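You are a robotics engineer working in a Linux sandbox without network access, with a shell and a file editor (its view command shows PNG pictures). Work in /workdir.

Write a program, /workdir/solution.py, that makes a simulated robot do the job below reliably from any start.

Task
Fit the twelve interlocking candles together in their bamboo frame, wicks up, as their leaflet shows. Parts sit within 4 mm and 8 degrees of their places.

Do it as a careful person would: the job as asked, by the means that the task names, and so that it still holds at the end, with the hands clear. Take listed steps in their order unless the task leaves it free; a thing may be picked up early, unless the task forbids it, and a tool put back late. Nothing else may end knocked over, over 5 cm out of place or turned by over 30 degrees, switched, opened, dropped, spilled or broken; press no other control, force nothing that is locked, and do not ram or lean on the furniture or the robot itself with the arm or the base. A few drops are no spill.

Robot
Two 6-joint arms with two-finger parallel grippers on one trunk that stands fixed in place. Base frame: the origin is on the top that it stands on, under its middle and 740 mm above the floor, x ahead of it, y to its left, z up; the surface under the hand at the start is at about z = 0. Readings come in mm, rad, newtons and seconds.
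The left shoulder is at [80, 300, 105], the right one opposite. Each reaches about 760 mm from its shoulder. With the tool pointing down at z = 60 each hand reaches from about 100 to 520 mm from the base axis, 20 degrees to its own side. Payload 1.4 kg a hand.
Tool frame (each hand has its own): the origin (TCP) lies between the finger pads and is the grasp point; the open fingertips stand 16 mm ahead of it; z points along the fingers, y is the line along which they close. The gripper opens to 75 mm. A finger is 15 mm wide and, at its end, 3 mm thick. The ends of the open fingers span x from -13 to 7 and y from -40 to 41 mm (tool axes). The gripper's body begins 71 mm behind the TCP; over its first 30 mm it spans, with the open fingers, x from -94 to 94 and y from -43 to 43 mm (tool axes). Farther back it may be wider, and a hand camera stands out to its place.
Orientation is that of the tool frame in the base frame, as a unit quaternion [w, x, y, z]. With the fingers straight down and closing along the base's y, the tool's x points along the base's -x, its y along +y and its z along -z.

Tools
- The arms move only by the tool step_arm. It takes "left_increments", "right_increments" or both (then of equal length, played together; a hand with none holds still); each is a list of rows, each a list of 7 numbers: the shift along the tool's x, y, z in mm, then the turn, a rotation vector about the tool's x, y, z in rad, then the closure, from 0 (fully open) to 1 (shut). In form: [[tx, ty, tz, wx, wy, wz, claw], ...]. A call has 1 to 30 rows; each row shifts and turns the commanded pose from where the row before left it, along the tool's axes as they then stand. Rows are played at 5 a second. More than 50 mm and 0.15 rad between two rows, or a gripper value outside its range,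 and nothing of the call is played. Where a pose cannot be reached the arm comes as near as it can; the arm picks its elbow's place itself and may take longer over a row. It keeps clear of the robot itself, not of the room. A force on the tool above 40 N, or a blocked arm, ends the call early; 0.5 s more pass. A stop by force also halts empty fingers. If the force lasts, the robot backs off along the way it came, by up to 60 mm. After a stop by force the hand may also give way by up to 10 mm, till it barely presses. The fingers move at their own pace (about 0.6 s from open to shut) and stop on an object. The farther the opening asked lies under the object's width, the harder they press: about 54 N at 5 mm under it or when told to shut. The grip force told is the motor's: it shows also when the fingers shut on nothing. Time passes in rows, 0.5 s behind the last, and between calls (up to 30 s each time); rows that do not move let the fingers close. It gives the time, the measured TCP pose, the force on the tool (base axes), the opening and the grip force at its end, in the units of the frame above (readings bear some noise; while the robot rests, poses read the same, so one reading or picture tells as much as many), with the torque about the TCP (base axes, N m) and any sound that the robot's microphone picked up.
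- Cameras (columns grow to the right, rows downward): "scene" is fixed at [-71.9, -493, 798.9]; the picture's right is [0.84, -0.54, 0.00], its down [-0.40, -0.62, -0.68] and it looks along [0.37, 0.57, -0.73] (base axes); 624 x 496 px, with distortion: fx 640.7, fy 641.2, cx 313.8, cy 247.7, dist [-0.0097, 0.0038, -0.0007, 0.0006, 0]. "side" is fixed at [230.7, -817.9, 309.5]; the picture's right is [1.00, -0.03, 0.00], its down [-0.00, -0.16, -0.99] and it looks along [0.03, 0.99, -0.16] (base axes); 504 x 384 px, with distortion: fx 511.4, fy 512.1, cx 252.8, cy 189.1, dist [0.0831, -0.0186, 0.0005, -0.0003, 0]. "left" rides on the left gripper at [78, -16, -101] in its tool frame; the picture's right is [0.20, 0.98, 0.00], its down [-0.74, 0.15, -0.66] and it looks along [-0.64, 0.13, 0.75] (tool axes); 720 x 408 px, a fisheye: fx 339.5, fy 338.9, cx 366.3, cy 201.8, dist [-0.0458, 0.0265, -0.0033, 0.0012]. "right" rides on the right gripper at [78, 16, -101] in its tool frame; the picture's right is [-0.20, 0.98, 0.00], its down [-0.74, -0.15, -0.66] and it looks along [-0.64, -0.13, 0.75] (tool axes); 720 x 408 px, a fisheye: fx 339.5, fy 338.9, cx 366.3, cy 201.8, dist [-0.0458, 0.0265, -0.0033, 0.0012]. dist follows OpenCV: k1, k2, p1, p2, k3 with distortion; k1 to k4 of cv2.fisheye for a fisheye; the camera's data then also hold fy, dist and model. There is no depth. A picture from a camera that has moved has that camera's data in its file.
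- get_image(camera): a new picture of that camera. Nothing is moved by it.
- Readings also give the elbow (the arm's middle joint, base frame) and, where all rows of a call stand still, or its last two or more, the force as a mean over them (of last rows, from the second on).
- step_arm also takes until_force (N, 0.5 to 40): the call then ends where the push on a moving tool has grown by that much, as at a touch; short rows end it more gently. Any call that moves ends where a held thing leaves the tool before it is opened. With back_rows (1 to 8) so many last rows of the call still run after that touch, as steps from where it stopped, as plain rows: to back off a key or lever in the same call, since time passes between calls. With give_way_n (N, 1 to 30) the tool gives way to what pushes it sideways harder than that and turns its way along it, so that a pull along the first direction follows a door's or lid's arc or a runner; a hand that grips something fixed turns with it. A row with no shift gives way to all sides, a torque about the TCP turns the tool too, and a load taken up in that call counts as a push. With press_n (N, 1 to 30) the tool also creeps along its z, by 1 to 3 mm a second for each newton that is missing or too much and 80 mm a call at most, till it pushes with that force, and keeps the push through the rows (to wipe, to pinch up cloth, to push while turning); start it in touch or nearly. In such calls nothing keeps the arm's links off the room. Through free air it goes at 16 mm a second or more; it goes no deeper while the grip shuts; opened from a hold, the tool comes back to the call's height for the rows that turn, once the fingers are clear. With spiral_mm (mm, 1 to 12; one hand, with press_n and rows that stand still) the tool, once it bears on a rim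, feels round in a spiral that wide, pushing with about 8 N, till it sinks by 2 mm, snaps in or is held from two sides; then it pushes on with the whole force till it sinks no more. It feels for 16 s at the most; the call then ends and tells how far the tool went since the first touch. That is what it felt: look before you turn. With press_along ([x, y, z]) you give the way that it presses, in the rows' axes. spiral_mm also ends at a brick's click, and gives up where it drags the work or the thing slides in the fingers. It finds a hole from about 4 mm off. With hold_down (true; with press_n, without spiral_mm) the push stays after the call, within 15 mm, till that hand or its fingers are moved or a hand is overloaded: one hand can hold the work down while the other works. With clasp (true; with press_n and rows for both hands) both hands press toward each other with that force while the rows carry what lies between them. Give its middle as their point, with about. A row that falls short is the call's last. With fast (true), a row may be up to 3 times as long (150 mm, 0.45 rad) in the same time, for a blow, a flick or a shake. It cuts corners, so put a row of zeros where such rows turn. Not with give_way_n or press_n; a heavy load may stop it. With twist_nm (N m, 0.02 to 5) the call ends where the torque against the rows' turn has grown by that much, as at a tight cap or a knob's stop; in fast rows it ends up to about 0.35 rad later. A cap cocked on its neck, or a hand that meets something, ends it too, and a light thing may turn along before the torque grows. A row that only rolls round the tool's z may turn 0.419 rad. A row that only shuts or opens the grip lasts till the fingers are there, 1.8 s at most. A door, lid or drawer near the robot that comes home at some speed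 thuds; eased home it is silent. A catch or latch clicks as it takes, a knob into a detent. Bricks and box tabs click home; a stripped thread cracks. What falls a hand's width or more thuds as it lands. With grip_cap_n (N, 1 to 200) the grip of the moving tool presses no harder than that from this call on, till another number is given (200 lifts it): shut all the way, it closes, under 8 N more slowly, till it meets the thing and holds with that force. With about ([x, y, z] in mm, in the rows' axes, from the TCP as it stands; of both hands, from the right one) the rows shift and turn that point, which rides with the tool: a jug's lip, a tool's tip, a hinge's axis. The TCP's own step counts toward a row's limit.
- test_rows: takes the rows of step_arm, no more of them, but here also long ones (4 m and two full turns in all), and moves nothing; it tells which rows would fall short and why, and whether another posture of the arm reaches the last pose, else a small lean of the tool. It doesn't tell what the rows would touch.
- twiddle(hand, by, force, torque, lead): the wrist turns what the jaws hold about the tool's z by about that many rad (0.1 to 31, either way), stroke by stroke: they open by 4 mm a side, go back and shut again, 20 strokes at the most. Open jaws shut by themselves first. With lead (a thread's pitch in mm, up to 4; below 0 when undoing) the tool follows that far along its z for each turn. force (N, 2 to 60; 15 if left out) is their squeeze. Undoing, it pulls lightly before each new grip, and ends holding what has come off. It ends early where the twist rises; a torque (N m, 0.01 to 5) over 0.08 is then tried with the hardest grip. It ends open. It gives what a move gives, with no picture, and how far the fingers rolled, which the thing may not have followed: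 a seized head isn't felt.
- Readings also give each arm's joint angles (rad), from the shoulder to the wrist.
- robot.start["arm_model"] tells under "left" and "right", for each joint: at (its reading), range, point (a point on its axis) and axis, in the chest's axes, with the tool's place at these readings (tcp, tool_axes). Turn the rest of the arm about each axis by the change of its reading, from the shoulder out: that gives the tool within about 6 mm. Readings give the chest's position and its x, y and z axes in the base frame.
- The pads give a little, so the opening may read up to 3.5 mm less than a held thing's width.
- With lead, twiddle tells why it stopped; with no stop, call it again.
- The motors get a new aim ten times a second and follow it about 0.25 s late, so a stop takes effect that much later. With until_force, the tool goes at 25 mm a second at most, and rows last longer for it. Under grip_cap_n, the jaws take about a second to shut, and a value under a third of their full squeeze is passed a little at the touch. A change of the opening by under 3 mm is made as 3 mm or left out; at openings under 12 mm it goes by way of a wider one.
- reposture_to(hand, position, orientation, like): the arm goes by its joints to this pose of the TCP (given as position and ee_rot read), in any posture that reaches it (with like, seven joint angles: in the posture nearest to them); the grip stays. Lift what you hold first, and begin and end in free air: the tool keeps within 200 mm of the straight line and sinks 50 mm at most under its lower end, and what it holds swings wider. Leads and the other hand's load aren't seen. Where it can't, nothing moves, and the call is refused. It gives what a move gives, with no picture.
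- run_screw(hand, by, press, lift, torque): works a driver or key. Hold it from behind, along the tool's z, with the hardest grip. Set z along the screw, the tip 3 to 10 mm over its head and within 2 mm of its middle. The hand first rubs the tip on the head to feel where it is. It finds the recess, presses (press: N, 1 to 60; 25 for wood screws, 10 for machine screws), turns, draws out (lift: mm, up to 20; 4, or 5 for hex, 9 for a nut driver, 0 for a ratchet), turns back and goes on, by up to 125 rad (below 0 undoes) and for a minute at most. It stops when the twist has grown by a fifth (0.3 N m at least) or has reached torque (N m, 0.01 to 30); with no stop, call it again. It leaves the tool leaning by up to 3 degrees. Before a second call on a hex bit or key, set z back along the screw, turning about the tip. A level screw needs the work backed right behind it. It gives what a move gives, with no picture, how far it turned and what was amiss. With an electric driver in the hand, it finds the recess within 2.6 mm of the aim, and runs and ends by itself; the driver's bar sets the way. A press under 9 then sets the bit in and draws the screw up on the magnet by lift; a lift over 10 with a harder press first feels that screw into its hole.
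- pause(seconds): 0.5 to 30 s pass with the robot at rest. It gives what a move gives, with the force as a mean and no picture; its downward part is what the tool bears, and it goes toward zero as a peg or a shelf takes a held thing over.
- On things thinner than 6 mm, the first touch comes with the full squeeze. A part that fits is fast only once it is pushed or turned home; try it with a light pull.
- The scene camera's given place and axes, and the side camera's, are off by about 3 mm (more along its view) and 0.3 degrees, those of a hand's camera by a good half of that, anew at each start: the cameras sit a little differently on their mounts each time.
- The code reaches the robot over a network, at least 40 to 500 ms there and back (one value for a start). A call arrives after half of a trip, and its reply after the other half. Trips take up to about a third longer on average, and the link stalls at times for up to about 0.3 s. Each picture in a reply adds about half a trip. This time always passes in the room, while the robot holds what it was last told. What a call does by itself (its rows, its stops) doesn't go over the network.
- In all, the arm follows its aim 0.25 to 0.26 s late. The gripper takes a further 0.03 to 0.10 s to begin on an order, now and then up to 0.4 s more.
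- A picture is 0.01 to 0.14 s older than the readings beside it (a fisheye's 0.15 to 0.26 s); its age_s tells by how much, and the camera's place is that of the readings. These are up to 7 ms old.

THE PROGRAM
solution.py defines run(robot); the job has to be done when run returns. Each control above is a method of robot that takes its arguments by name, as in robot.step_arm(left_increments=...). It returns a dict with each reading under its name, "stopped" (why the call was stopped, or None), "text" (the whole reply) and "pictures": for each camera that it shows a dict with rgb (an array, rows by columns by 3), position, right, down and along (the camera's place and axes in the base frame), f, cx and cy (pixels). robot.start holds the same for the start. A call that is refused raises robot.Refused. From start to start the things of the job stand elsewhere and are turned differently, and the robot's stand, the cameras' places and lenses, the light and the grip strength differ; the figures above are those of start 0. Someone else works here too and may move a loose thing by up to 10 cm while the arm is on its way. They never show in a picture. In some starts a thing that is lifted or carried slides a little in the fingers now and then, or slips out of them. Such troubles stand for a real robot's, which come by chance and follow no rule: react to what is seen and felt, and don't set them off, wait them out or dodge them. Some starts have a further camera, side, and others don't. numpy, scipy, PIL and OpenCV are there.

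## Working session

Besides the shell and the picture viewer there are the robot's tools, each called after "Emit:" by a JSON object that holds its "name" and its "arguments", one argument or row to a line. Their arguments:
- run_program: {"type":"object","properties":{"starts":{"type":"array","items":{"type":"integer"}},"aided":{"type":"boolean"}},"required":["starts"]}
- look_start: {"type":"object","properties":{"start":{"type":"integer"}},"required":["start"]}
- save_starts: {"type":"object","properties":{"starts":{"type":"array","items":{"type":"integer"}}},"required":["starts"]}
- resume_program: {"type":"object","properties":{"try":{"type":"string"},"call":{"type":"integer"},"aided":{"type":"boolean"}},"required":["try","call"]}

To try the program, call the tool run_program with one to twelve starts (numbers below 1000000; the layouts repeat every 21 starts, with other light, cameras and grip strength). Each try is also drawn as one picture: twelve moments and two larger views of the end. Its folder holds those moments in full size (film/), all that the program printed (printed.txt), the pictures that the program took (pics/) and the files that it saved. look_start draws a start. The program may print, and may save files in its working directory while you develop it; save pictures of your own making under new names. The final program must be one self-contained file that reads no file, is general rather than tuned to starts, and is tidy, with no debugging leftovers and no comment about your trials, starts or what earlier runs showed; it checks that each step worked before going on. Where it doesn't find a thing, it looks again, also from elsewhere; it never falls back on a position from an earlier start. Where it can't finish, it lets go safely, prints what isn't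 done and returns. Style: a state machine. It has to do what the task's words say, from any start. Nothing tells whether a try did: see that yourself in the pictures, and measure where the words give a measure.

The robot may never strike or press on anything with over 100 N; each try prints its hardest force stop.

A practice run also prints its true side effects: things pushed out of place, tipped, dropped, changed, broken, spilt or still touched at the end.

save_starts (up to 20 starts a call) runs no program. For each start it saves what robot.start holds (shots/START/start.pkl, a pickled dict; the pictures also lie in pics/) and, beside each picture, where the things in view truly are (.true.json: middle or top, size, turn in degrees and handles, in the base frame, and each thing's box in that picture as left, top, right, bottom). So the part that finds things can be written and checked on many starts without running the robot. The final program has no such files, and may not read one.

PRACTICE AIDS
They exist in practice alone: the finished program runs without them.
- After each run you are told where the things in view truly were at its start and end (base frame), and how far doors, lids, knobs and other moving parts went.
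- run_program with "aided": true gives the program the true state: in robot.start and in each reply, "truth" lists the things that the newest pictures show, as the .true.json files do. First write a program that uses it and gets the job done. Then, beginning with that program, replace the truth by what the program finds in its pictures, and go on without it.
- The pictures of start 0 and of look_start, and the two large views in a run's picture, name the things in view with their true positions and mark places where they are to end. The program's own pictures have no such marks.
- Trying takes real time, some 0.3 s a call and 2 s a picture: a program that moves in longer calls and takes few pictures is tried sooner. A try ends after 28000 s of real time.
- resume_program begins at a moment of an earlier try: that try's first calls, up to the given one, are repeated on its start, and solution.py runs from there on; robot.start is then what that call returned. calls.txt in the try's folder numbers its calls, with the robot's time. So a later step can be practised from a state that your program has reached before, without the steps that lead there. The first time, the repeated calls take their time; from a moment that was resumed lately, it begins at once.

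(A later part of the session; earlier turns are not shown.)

```bash
cd /workdir; cat > tl.py <<'E'
import json,pickle,os,numpy as np
def truth(i):
    T={}
    for c in ['scene','left','right','side']:
        f=f'/workdir/shots/{i}/pics/000_{c}.true.json'
        if os.path.exists(f):
            for t in json.load(open(f))['things']:
                T[(t['name'],tuple(t['centre']))]=t
    return list(T.values())
def start(i): return pickle.load(open(f'/workdir/shots/{i}/start.pkl','rb'))
E
python3 -c "
import cv2, numpy as np
from tl import *
ims=[cv2.imread(f'shots/{i}/pics/000_scene.png') for i in range(12,21)]
cv2.imwrite(f'v/sc2.png',np.vstack([np.hstack(ims[:3]),np.hstack(ims[3:6]),np.hstack(ims[6:])]))
tiles=[]
for i in range(21):
    im=np.full((330,400,3),255,np.uint8)
    P=lambda x,y:(int(250-y*0.45),int(300-x*0.45))
    for t in truth(i):
        x,y,_=t['centre']; a=np.radians(t['yaw']); sx,sy=t['size'][0]/2,t['size'][1]/2
        pts=[P(x+np.cos(a)*u-np.sin(a)*v,y+np.sin(a)*u+np.cos(a)*v) for u,v in [(sx,sy),(-sx,sy),(-sx,-sy),(sx,-sy)]]
        cv2.polylines(im,[np.array(pts)],True,(0,0,0),1); cv2.putText(im,t['name'][:3],P(x,y),0,0.35,(0,0,255))
    for y in (300,-300): cv2.circle(im,P(60,y),15,(255,0,0),1)
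    cv2.circle(im,P(0,0),5,(255,0,0),1)
    cv2.putText(im,str(i),(5,20),0,0.6,(0,0,0)); cv2.rectangle(im,(0,0),(399,329),(0,0,0))
    tiles.append(im)
tiles+= [tiles[0]*0]*4
cv2.imwrite('v/lay.png',np.vstack([np.hstack(tiles[r*5:r*5+5]) for r in range(5)]))
for i in range(40):
    d=start(i); print(i,list(d['pictures']),[t['centre'] for t in truth(i) if 'frame' in t['name']],sum('interlock' in t['name'] for t in truth(i)),d['pictures']['scene']['position'],d['pictures']['scene']['f'],d['pictures']['left']['f'],d['pictures']['left']['model'],d['pictures']['right']['f'],d['pictures']['left']['rgb'].shape)
"
```

```text
0 ['scene', 'right', 'left', 'side'] [[321.0, -19.0, 13.0]] 12 [ -71.9 -493.   798.9] 640.7 339.5 fisheye 339.5 (408, 720, 3)
1 ['scene', 'right', 'left', 'side'] [[378.0, 168.0, 13.0]] 12 [-289.7 -734.1 1161.4] 651.1 339.5 fisheye 339.5 (408, 720, 3)
2 ['scene', 'right', 'left', 'side'] [[331.0, 105.0, 13.0]] 12 [-140.  -408.7  883.1] 587.4 339.5 fisheye 339.5 (408, 720, 3)
3 ['scene', 'right', 'left', 'side'] [[226.0, 46.0, 13.0]] 12 [-231.5 -380.5  739.8] 605.4 339.5 fisheye 339.5 (408, 720, 3)
4 ['scene', 'right', 'left', 'side'] [[355.0, 209.0, 13.0]] 12 [-143.2 -397.2  890. ] 611.8 339.5 fisheye 339.5 (408, 720, 3)
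5 ['scene', 'right', 'left', 'side'] [[329.0, 231.0, 13.0]] 12 [ -33.4 -436.9  922.9] 651.1 339.5 fisheye 339.5 (408, 720, 3)
6 ['scene', 'right', 'left', 'side'] [[414.0, 91.0, 13.0]] 12 [-180.7 -547.  1160.3] 651.1 339.5 fisheye 339.5 (408, 720, 3)
7 ['scene', 'right', 'left', 'side'] [[386.0, -1.0, 13.0]] 12 [-387.6 -656.5  874.9] 651.1 339.5 fisheye 339.5 (408, 720, 3)
8 ['scene', 'right', 'left', 'side'] [[409.0, 78.0, 13.0]] 12 [ -236.7 -1101.3  1203.5] 651.1 339.5 fisheye 339.5 (408, 720, 3)
9 ['scene', 'right', 'left', 'side'] [[295.0, 115.0, 13.0]] 12 [-205.5 -553.1  637.7] 535.3 339.5 fisheye 339.5 (408, 720, 3)
10 ['scene', 'right', 'left', 'side'] [[332.0, 106.0, 13.0]] 12 [-147.8 -419.7  793.3] 632.0 339.5 fisheye 339.5 (408, 720, 3)
11 ['scene', 'right', 'left', 'side'] [[211.0, 153.0, 13.0]] 12 [-160.  -457.8  815.1] 643.7 339.5 fisheye 339.5 (408, 720, 3)
12 ['scene', 'right', 'left', 'side'] [[320.0, 90.0, 13.0]] 12 [ -61.4 -370.7  890.9] 651.1 339.5 fisheye 339.5 (408, 720, 3)
13 ['scene', 'right', 'left', 'side'] [[343.0, 86.0, 13.0]] 12 [-212.6 -464.1  615.1] 567.8 339.5 fisheye 339.5 (408, 720, 3)
14 ['scene', 'right', 'left', 'side'] [[369.0, 79.0, 13.0]] 12 [ -400.8 -1068.1  1047.6] 651.1 339.5 fisheye 339.5 (408, 720, 3)
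15 ['scene', 'right', 'left', 'side'] [[311.0, 157.0, 13.0]] 12 [-165.  -321.6  847.6] 632.1 339.5 fisheye 339.5 (408, 720, 3)
16 ['scene', 'right', 'left', 'side'] [[276.0, 58.0, 13.0]] 12 [ -93.7 -409.4  861.2] 558.0 339.5 fisheye 339.5 (408, 720, 3)
17 ['scene', 'right', 'left', 'side'] [[324.0, 84.0, 13.0]] 12 [-199.5 -503.1  780.7] 651.1 339.5 fisheye 339.5 (408, 720, 3)
18 ['scene', 'right', 'left', 'side'] [[352.0, 5.0, 13.0]] 12 [ 638.5 -413.7  820.9] 539.4 339.5 fisheye 339.5 (408, 720, 3)
19 ['scene', 'right', 'left', 'side'] [[303.0, 100.0, 13.0]] 12 [-182.1 -507.9  792. ] 633.9 339.5 fisheye 339.5 (408, 720, 3)
20 ['scene', 'right', 'left', 'side'] [[395.0, 76.0, 13.0]] 12 [ 553.1 -365.3  865.4] 544.6 339.5 fisheye 339.5 (408, 720, 3)
21 ['scene', 'right', 'left', 'side'] [[321.0, -19.0, 13.0]] 12 [-105.7 -407.8  847.6] 651.1 339.5 fisheye 339.5 (408, 720, 3)
22 ['scene', 'right', 'left', 'side'] [[378.0, 168.0, 13.0]] 12 [ 617.2 -492.   857.5] 651.1 339.5 fisheye 339.5 (408, 720, 3)
23 ['scene', 'right', 'left', 'side'] [[331.0, 105.0, 13.0]] 12 [-190.8 -375.3  874.4] 607.6 339.5 fisheye 339.5 (408, 720, 3)
24 ['scene', 'right', 'left', 'side'] [[226.0, 46.0, 13.0]] 12 [ -920.3 -1368.5  1196.4] 651.1 339.5 fisheye 339.5 (408, 720, 3)
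25 ['scene', 'right', 'left', 'side'] [[355.0, 209.0, 13.0]] 12 [-134.  -611.  1188.5] 651.1 339.5 fisheye 339.5 (408, 720, 3)
26 ['scene', 'right', 'left', 'side'] [[329.0, 231.0, 13.0]] 12 [-217.5 -357.9  897. ] 651.1 339.5 fisheye 339.5 (408, 720, 3)
27 ['scene', 'right', 'left', 'side'] [[414.0, 91.0, 13.0]] 12 [-230.1 -316.6  817.3] 651.1 339.5 fisheye 339.5 (408, 720, 3)
28 ['scene', 'right', 'left', 'side'] [[386.0, -1.0, 13.0]] 12 [-137.9 -484.3  683.1] 626.8 339.5 fisheye 339.5 (408, 720, 3)
29 ['scene', 'right', 'left', 'side'] [[409.0, 78.0, 13.0]] 12 [  14.4 -408.2  874.2] 610.9 339.5 fisheye 339.5 (408, 720, 3)
30 ['scene', 'right', 'left', 'side'] [[295.0, 115.0, 13.0]] 12 [-153.8 -549.6  687. ] 539.3 339.5 fisheye 339.5 (408, 720, 3)
31 ['scene', 'right', 'left', 'side'] [[332.0, 106.0, 13.0]] 12 [-119.6 -373.   845. ] 623.2 339.5 fisheye 339.5 (408, 720, 3)
32 ['scene', 'right', 'left', 'side'] [[211.0, 153.0, 13.0]] 12 [-266.6 -486.5 1199.2] 651.1 339.5 fisheye 339.5 (408, 720, 3)
33 ['scene', 'right', 'left', 'side'] [[320.0, 90.0, 13.0]] 12 [-758.7 -814.7 1122.3] 651.1 339.5 fisheye 339.5 (408, 720, 3)
34 ['scene', 'right', 'left', 'side'] [[343.0, 86.0, 13.0]] 12 [  65.  -432.4  844.5] 537.5 339.5 fisheye 339.5 (408, 720, 3)
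35 ['scene', 'right', 'left', 'side'] [[369.0, 79.0, 13.0]] 12 [ -54.3 -285.9  858.2] 603.9 339.5 fisheye 339.5 (408, 720, 3)
36 ['scene', 'right', 'left', 'side'] [[311.0, 157.0, 13.0]] 12 [-150.8 -391.   810.3] 639.4 339.5 fisheye 339.5 (408, 720, 3)
37 ['scene', 'right', 'left', 'side'] [[276.0, 58.0, 13.0]] 12 [-129.8 -400.4  851.4] 546.6 339.5 fisheye 339.5 (408, 720, 3)
38 ['scene', 'right', 'left', 'side'] [[324.0, 84.0, 13.0]] 12 [-291.7 -472.4  738.3] 545.5 339.5 fisheye 339.5 (408, 720, 3)
39 ['scene', 'right', 'left', 'side'] [[352.0, 5.0, 13.0]] 12 [ 603.8 -396.1  854.2] 538.9 339.5 fisheye 339.5 (408, 720, 3)
```

View /workdir/v/sc2.png

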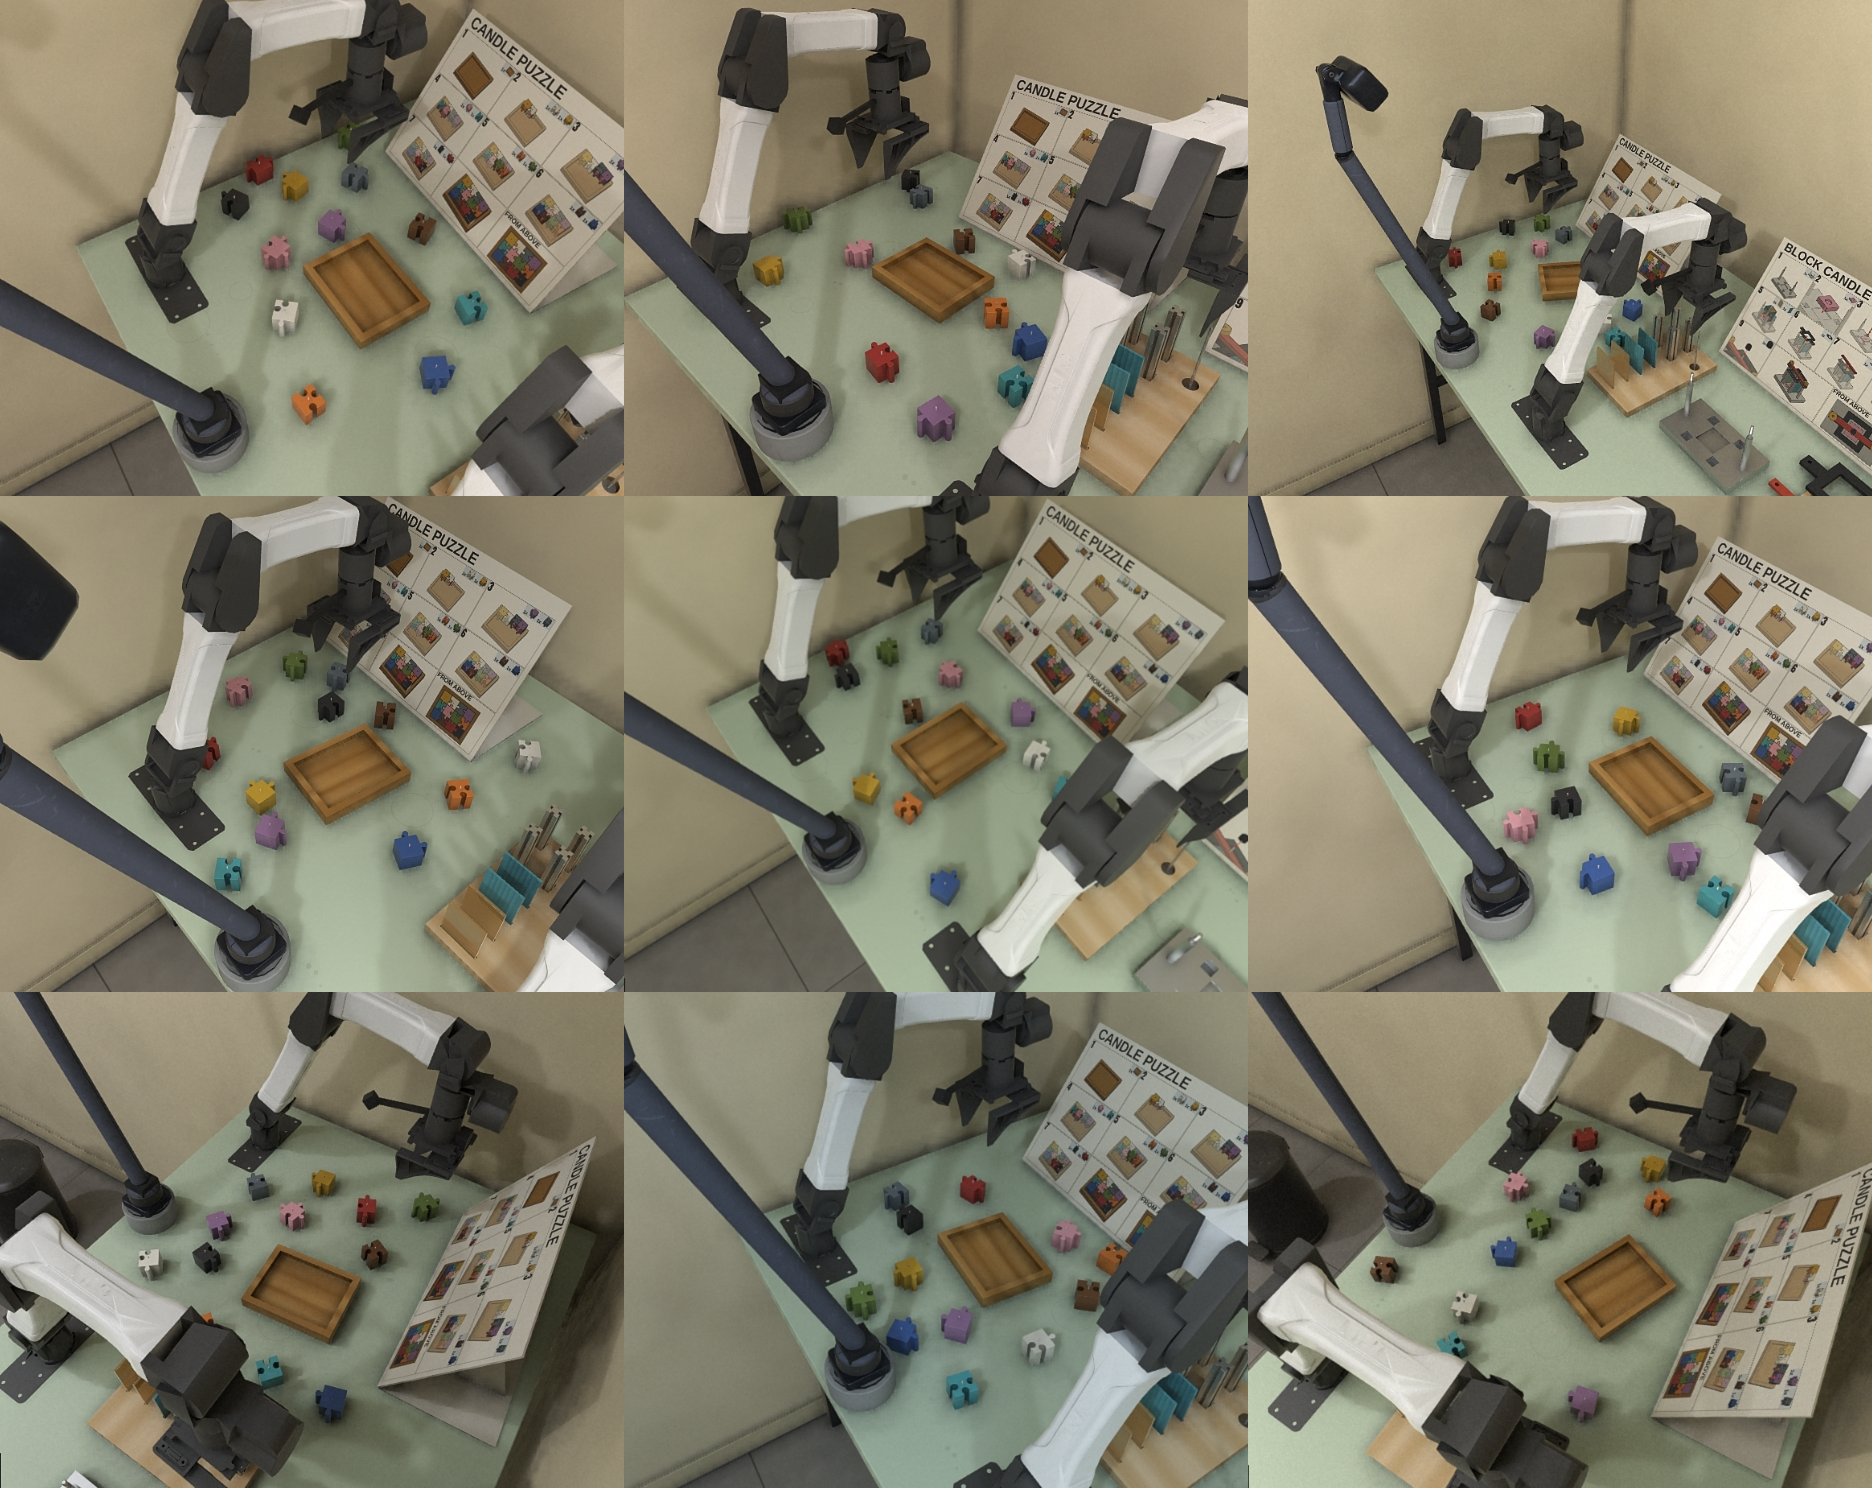

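View /workdir/v/lay.png

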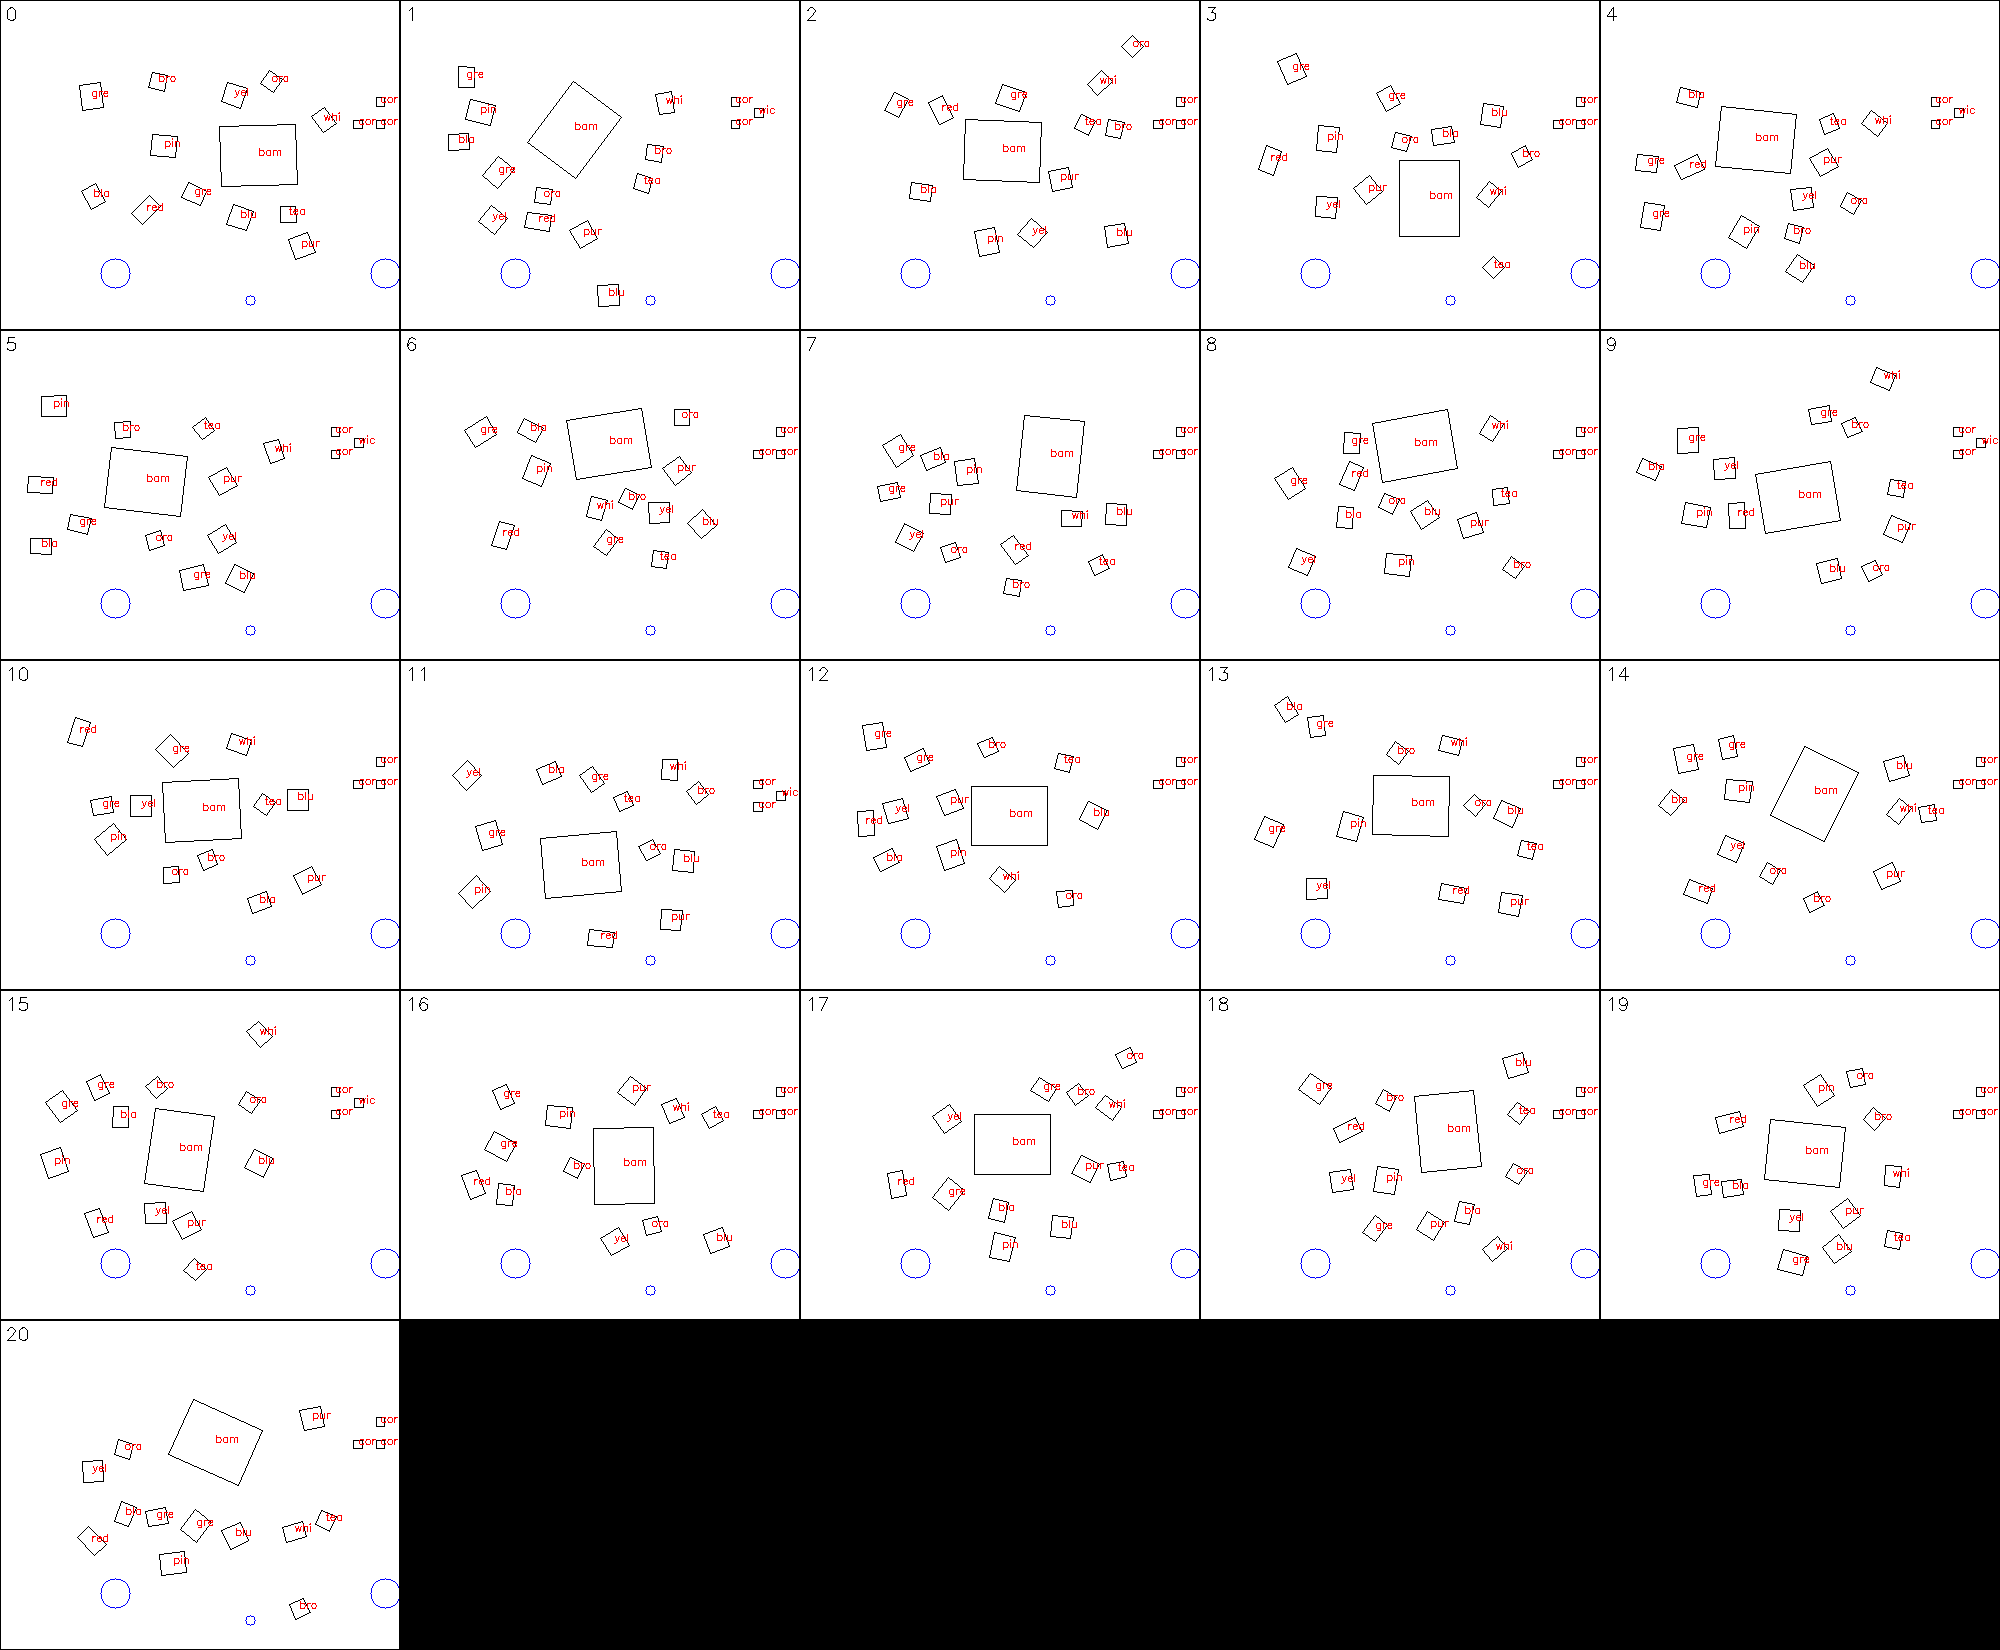

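```bash
cd /workdir; cat > solution.py <<'E'
import numpy as np, time, pickle
from scipy.spatial.transform import Rotation as Rot
def q2R(q): return Rot.from_quat([q[1],q[2],q[3],q[0]]).as_matrix()
DOWN=np.diag([-1.,1,-1])
def Rz(a): return Rot.from_euler('z',a,degrees=True).as_matrix()
def Ry(a): return Rot.from_euler('y',a,degrees=True).as_matrix()
def rows(p0,R0,p1,R1,g,step=40,turn=0.14):
    rv=Rot.from_matrix(R0.T@R1).as_rotvec()
    n=int(max(1,np.ceil(np.linalg.norm(p1-p0)/step),np.ceil(np.linalg.norm(rv)/turn)))
    out=[];R=R0
    for i in range(n):
        out.append(list(R.T@(p1-p0)/n)+list(rv/n)+[g]); R=R@Rot.from_rotvec(rv/n).as_matrix()
    return [[float(x) for x in r] for r in out]
def run(robot):
    r=robot.start
    print([k for k in r], r.get('truth'))
    def pose(r): return np.array(r['left_position']),q2R(r['left_ee_rot'])
    def go(p,R,g=0):
        nonlocal r
        p0,R0=pose(r)
        r=robot.step_arm(left_increments=rows(p0,R0,np.array(p,float),R,g))
        p1,R1=pose(r)
        print('goal',p,'got',p1,np.degrees(Rot.from_matrix(R1@R.T).as_rotvec()).round(2),r['stopped'],list(r.get('pictures',{})),r['clock'],r['left_ft_force'],r['left_joint angles'])
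    for i in range(3):
        r=robot.step_arm(left_increments=[[0,0,0,0,0,0,0]]*2); print(r['text'], list(r.get('pictures',{})))
    go([400,297,200],DOWN)
    go([330,60,200],Ry(-20)@DOWN)
    x=robot.get_image(camera='left'); print(x['text'],list(x))
    go([400,-30,130],Ry(-20)@DOWN)
    robot.get_image(camera='left')
    go([400,80,150],Ry(-20)@DOWN)
    robot.get_image(camera='left')
    go([400,180,190],Ry(-30)@DOWN)
    robot.get_image(camera='left')
    go([330,0,130],DOWN)
    robot.get_image(camera='left')
    go([330,-19,70],DOWN)
    robot.get_image(camera='left')
    robot.get_image(camera='scene')
    robot.get_image(camera='side')
    go([342,191,90],DOWN)
    go([342,191,60],DOWN)
    robot.get_image(camera='left')
    go([342,191,150],DOWN,1)
    robot.get_image(camera='left')
E
```

```text
(no output)
```

Emit:
{"name": "run_program", "arguments": {
  "starts": [0],
  "aided": true
}}

```text
start 0: the program ran to its end; ended at 21 s after 23 calls; force stops 0; side effects: none; picture: runs/003_start0/film.png
truly, at the start (base frame, mm): bamboo candle frame middle [321.0, -19.0, 13.0], turned 92.0 degrees; yellow interlocking candle middle [455.0, 35.0, 17.0], turned 72.0 degrees; white interlocking candle middle [400.0, -164.0, 17.0], turned -145.0 degrees; grey interlocking candle middle [235.0, 124.0, 17.0], turned 155.0 degrees; purple interlocking candle middle [120.0, -115.0, 17.0], turned -160.0 degrees; teal interlocking candle middle [190.0, -85.0, 17.0], turned -178.0 degrees; pink interlocking candle middle [342.0, 191.0, 17.0], turned 176.0 degrees; green interlocking candle middle [452.0, 352.0, 17.0], turned -173.0 degrees; orange interlocking candle middle [486.0, -48.0, 17.0], turned 144.0 degrees; blue interlocking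 candle middle [183.0, 22.0, 17.0], turned 71.0 degrees; brown interlocking candle middle [485.0, 204.0, 17.0], turned -13.0 degrees; red interlocking candle middle [200.0, 231.0, 17.0], turned -45.0 degrees; black interlocking candle middle [230.0, 348.0, 17.0], turned 120.0 degrees; corner post middle [390.0, -290.0, 55.0], turned -90.0 degrees; corner post middle [440.0, -290.0, 55.0], turned -90.0 degrees; corner post middle [390.0, -240.0, 55.0], turned -90.0 degrees
truly, at the end (base frame, mm): bamboo candle frame middle [321.0, -19.0, 13.0], turned 92.0 degrees; yellow interlocking candle middle [455.0, 35.0, 17.0], turned 72.0 degrees; white interlocking candle middle [400.0, -164.0, 17.0], turned -145.0 degrees; grey interlocking candle middle [235.0, 124.0, 17.0], turned 155.0 degrees; purple interlocking candle middle [120.0, -115.0, 17.0], turned -160.0 degrees; teal interlocking candle middle [190.0, -85.0, 17.0], turned -178.0 degrees; pink interlocking candle middle [342.0, 191.0, 17.0], turned 176.0 degrees; green interlocking candle middle [452.0, 352.0, 17.0], turned -173.0 degrees; orange interlocking candle middle [486.0, -48.0, 17.0], turned 144.0 degrees; blue interlocking candle middle [183.0, 22.0, 17.0], turned 71.0 degrees; brown interlocking candle middle [485.0, 204.0, 17.0], turned -13.0 degrees; red interlocking candle middle [200.0, 231.0, 17.0], turned -45.0 degrees; black interlocking candle middle [230.0, 348.0, 17.0], turned 120.0 degrees; corner post middle [390.0, -290.0, 55.0], turned -90.0 degrees; corner post middle [440.0, -290.0, 55.0], turned -90.0 degrees; corner post middle [390.0, -240.0, 55.0], turned -90.0 degrees
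ht_elbow: [190.9, -300.0, 344.1]
left joints allow a turn about the tool's z of: [2.094, -2.094]
chest position: [0.0, 0.1, 105.0]
chest axes: [[1.0, 0.0, 0.0], [0.0, 1.0, 0.0], [0.0, 0.0, 1.0]] []
clock: 3.3
left_position: [399.9, 297.4, 117.6]
left_ee_rot: [0.005, -0.003, 1.0, -0.003]
left_ft_force: [0.2, -0.5, -0.3]
left_mean force: [-0.06, -0.15, -0.09]
left_torque: [-0.01, -0.03, -0.02]
left_width: 75.0
left_finger_force: 0.0
left_joint angles: [0.003, 0.429, 0.0, 1.33, 1.374, 1.566, 0.009]
left_elbow: [190.0, 299.1, 345.0]
right_position: [397.3, -297.7, 131.6]
right_ee_rot: [-0.002, 0.003, 1.0, 0.003]
right_ft_force: [0.3, -0.4, 0.2]
right_mean force: [-0.08, -0.35, -0.06]
right_torque: [0.0, 0.01, 0.0]
right_width: 75.0
right_finger_force: 0.1
right_joint angles: [0.003, 0.435, 0.0, 1.267, 1.442, 1.566, 0.009]
right_elbow: [190.9, -300.0, 344.1]
left joints allow a turn about the tool's z of: [2.094, -2.094]
chest position: [0.0, 0.1, 105.0]
chest axes: [[1.0, 0.0, 0.0], [0.0, 1.0, 0.0], [0.0, 0.0, 1.0]] []
goal [400, 297, 200] got [404.5 297.1 153.9] [-0.34 -1.95  0.23] None [] 4.4 [-2.0, 0.1, -0.5] [0.005, 0.445, 0.0, 1.157, 1.506, 1.566, 0.009]
goal [330, 60, 200] got [324.3  59.2 201.8] [-0.03  1.24 -0.47] None [] 6.5 [-0.5, 0.3, -0.3] [0.759, 0.284, 0.0, 1.175, 1.44, 1.791, 0.726]
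taken ['stopped', 'text', 'taken', 'truth', 'pictures']
goal [400, -30, 130] got [401.7 -28.9 131.2] [-0.11  0.08 -0.02] None [] 8.3 [-1.8, 2.2, -1.1] [0.789, 0.784, 0.0, 0.696, 1.41, 1.813, 0.757]
goal [400, 80, 150] got [399.4  82.1 148.2] [0.71 0.42 0.59] None [] 9.9 [1.6, -0.5, 1.1] [0.595, 0.405, 0.0, 1.236, 1.223, 1.772, 0.576]
goal [400, 180, 190] got [398.7 179.1 189.3] [-0.14 -0.02  0.08] None [] 11.6 [2.1, 0.2, 1.4] [0.389, 0.061, 0.0, 1.545, 1.045, 1.761, 0.342]
goal [330, 0, 130] got [338.5   6.6 132.7] [-1.26 -3.55 -0.57] None [] 13.8 [-2.1, 1.6, -2.1] [0.749, 0.634, 0.0, 0.949, 1.501, 1.595, 0.738]
goal [330, -19, 70] got [324.7 -14.7  72.2] [ 1.03  1.26 -0.11] None [] 15.2 [0.5, 0.7, 1.0] [0.794, 0.728, 0.0, 1.049, 1.395, 1.567, 0.792]
goal [342, 191, 90] got [339.8 190.4  86.9] [0.34 0.57 0.8 ] None [] 18.1 [0.8, -1.0, 0.5] [0.326, 0.284, 0.0, 1.651, 1.216, 1.574, 0.34]
goal [342, 191, 60] got [342.7 191.1  61.3] [-0.46 -0.46 -0.11] None [] 19.0 [0.8, -0.4, 0.1] [0.321, 0.291, 0.0, 1.744, 1.098, 1.567, 0.319]
goal [342, 191, 150] got [342.5 190.6 149.4] [-0.23 -0.11 -0.34] None [] 20.6 [-2.1, 0.3, -1.4] [0.323, 0.283, 0.0, 1.405, 1.452, 1.567, 0.318]
```

```bash
cd /workdir; ls -R runs | head -70; cat runs/003_start0/calls.txt; head -c 3500 runs/003_start0/printed.txt
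```

```text
runs:
003_start0

runs/003_start0:
calls.txt
film
film.png
pics
printed.txt
solution.py

runs/003_start0/film:
00_0s.png
01_0s.png
02_6s.png
03_6s.png
04_12s.png
05_12s.png
06_16s.png
07_16s.png
08_21s.png
09_21s.png
10_21s.png
11_21s.png

runs/003_start0/pics:
000_left.json
000_left.png
000_right.json
000_right.png
000_scene.json
000_scene.png
000_side.json
000_side.png
007_left.json
007_left.png
009_left.json
009_left.png
011_left.json
011_left.png
014_left.json
014_left.png
016_left.json
016_left.png
018_left.json
018_left.png
019_scene.json
019_scene.png
020_side.json
020_side.png
023_left.json
023_left.png
025_left.json
025_left.png
1 1.1 s step_arm
2 2.2 s step_arm
3 3.3 s step_arm
4 4.4 s step_arm
5 6.5 s step_arm
6 6.7 s get_image
7 8.3 s step_arm
8 8.5 s get_image
9 9.9 s step_arm
10 10.2 s get_image
11 11.6 s step_arm
12 11.8 s get_image
13 13.8 s step_arm
14 14.0 s get_image
15 15.2 s step_arm
16 15.4 s get_image
17 15.7 s get_image
18 16.0 s get_image
19 18.1 s step_arm
20 19.0 s step_arm
21 19.2 s get_image
22 20.6 s step_arm
23 20.8 s get_image
['stopped', 'text', 'clock', 'left_position', 'left_ee_rot', 'left_ft_force', 'left_torque', 'left_width', 'left_finger_force', 'left_joint angles', 'left_elbow', 'right_position', 'right_ee_rot', 'right_ft_force', 'right_torque', 'right_width', 'right_finger_force', 'right_joint angles', 'right_elbow', 'chest position', 'chest axes', 'truth', 'pictures', 'arm_model'] [{'name': 'bamboo candle frame', 'centre': [321.0, -19.0, 13.0], 'size': [169.0, 133.0, 26.0], 'yaw': 92.0, 'tilt': 0, 'foot_top_z': [0.0, 26.0]}, {'name': 'yellow interlocking candle', 'centre': [455.0, 35.0, 17.0], 'size': [46.0, 46.0, 34.0], 'yaw': 72.0, 'tilt': 0, 'foot_top_z': [0.0, 34.0]}, {'name': 'white interlocking candle', 'centre':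 [400.0, -164.0, 17.0], 'size': [46.0, 35.0, 34.0], 'yaw': -145.0, 'tilt': 0, 'foot_top_z': [0.0, 34.0]}, {'name': 'grey interlocking candle', 'centre': [235.0, 124.0, 17.0], 'size': [35.0, 46.0, 34.0], 'yaw': 155.0, 'tilt': 0, 'foot_top_z': [0.0, 34.0]}, {'name': 'purple interlocking candle', 'centre': [120.0, -115.0, 17.0], 'size': [46.0, 46.0, 34.0], 'yaw': -160.0, 'tilt': 0, 'foot_top_z': [0.0, 34.0]}, {'name': 'teal interlocking candle', 'centre': [190.0, -85.0, 17.0], 'size': [35.0, 35.0, 34.0], 'yaw': -178.0, 'tilt': 0, 'foot_top_z': [0.0, 34.0]}, {'name': 'pink interlocking candle', 'centre': [342.0, 191.0, 17.0], 'size': [46.0, 56.0, 34.0], 'yaw': 176.0, 'tilt': 0, 'foot_top_z': [0.0, 34.0]}, {'name': 'green interlocking candle', 'centre': [452.0, 352.0, 17.0], 'size': [56.0, 46.0, 34.0], 'yaw': -173.0, 'tilt': 0, 'foot_top_z': [0.0, 34.0]}, {'name': 'orange interlocking candle', 'centre': [486.0, -48.0, 17.0], 'size': [35.0, 35.0, 34.0], 'yaw': 144.0, 'tilt': 0, 'foot_top_z': [0.0, 34.0]}, {'name': 'blue interlocking candle', 'centre': [183.0, 22.0, 17.0], 'size': [46.0, 46.0, 34.0], 'yaw': 71.0, 'tilt': 0, 'foot_top_z': [0.0, 34.0]}, {'name': 'brown interlocking candle', 'centre': [485.0, 204.0, 17.0], 'size': [35.0, 35.0, 34.0], 'yaw': -13.0, 'tilt': 0, 'foot_top_z': [0.0, 34.0]}, {'name': 'red interlocking candle', 'centre': [200.0, 231.0, 17.0], 'size': [56.0, 35.0, 34.0], 'yaw': -45.0, 'tilt': 0, 'foot_top_z': [0.0, 34.0]}, {'name': 'black interlocking candle', 'centre': [230.0, 348.0, 17.0], 'size': [35.0, 46.0, 34.0], 'yaw': 120.0, 'tilt': 0, 'foot_top_z': [0.0, 34.0]}, {'name': 'corner post', 'centre': [390.0, -290.0, 55.0], 'size': [18.0, 18.0, 100.0], 'yaw': -90.0, 'tilt': 0, 'foot_top_z': [5.0, 105.0]}, {'name': 'corner post', 'centre': [440.0, -290.0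, 55.0], 'size': [18.0, 18.0, 100.0], 'yaw': -90.0, 'tilt': 0, 'foot_top_z': [5.0, 105.0]}, {'name': 'corner post', 'centre': [390.0, -240.0, 55.0], 'size': [18.0, 18.0, 100.0], 'yaw': -90.0, 'tilt': 0, 'foot_top_z': [5.0, 105.0]}]
clock: 1.1
left_position: [399.9, 297.4, 117.6]
left_ee_rot: [0.005, -0.003, 1.0, -0.003]
left_ft_force: [-0.5, -0.2, -0.6]
left_mean force: [0.07, -0.15, -0.39]
left_torque: [0.03, 0.02, -0.06]
left_width: 75.0
left_finger_force: 0.0
left_joint angles: [0.003, 0.429, 0.0, 1.33, 1.374, 1.566, 0.009]
left_elbow: [190.0, 299.1, 345.0]
right_position: [397.4, -297.7, 131.6]
right_ee_rot: [-0.002, 0.003, 1.0, 0.003]
right_ft_force: [-0.5, -0.3, 0.0]
right_mean force: [-0.01, 0.05, 0.02]
right_torque: [0.02, 0.0, -0.03]
right_width: 75.0
right_finger_force: 0.0
right_joint angles: [0.003, 0.435, 0.0, 1.267, 1.442, 1.566, 0.009]
right_elbow: [190.9, -300.0, 344.1]
left joints allow a turn about the tool's z of: [2.094, -2.094]
chest position: [0.0
```

```bash
cd /workdir; python3 -c "
import cv2, numpy as np
P='runs/003_start0/pics/'
ims=[cv2.imread(P+f'{i:03d}_left.png') for i in (7,9,11,14,16,18,23,25)]
cv2.imwrite('v/a.png',np.vstack([np.hstack(ims[i:i+2]) for i in range(0,8,2)]))
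cv2.imwrite('v/b.png',cv2.resize(cv2.rotate(ims[2],cv2.ROTATE_180),None,fx=2.6,fy=2.6,interpolation=cv2.INTER_CUBIC))
"
```

```text
(no output)
```

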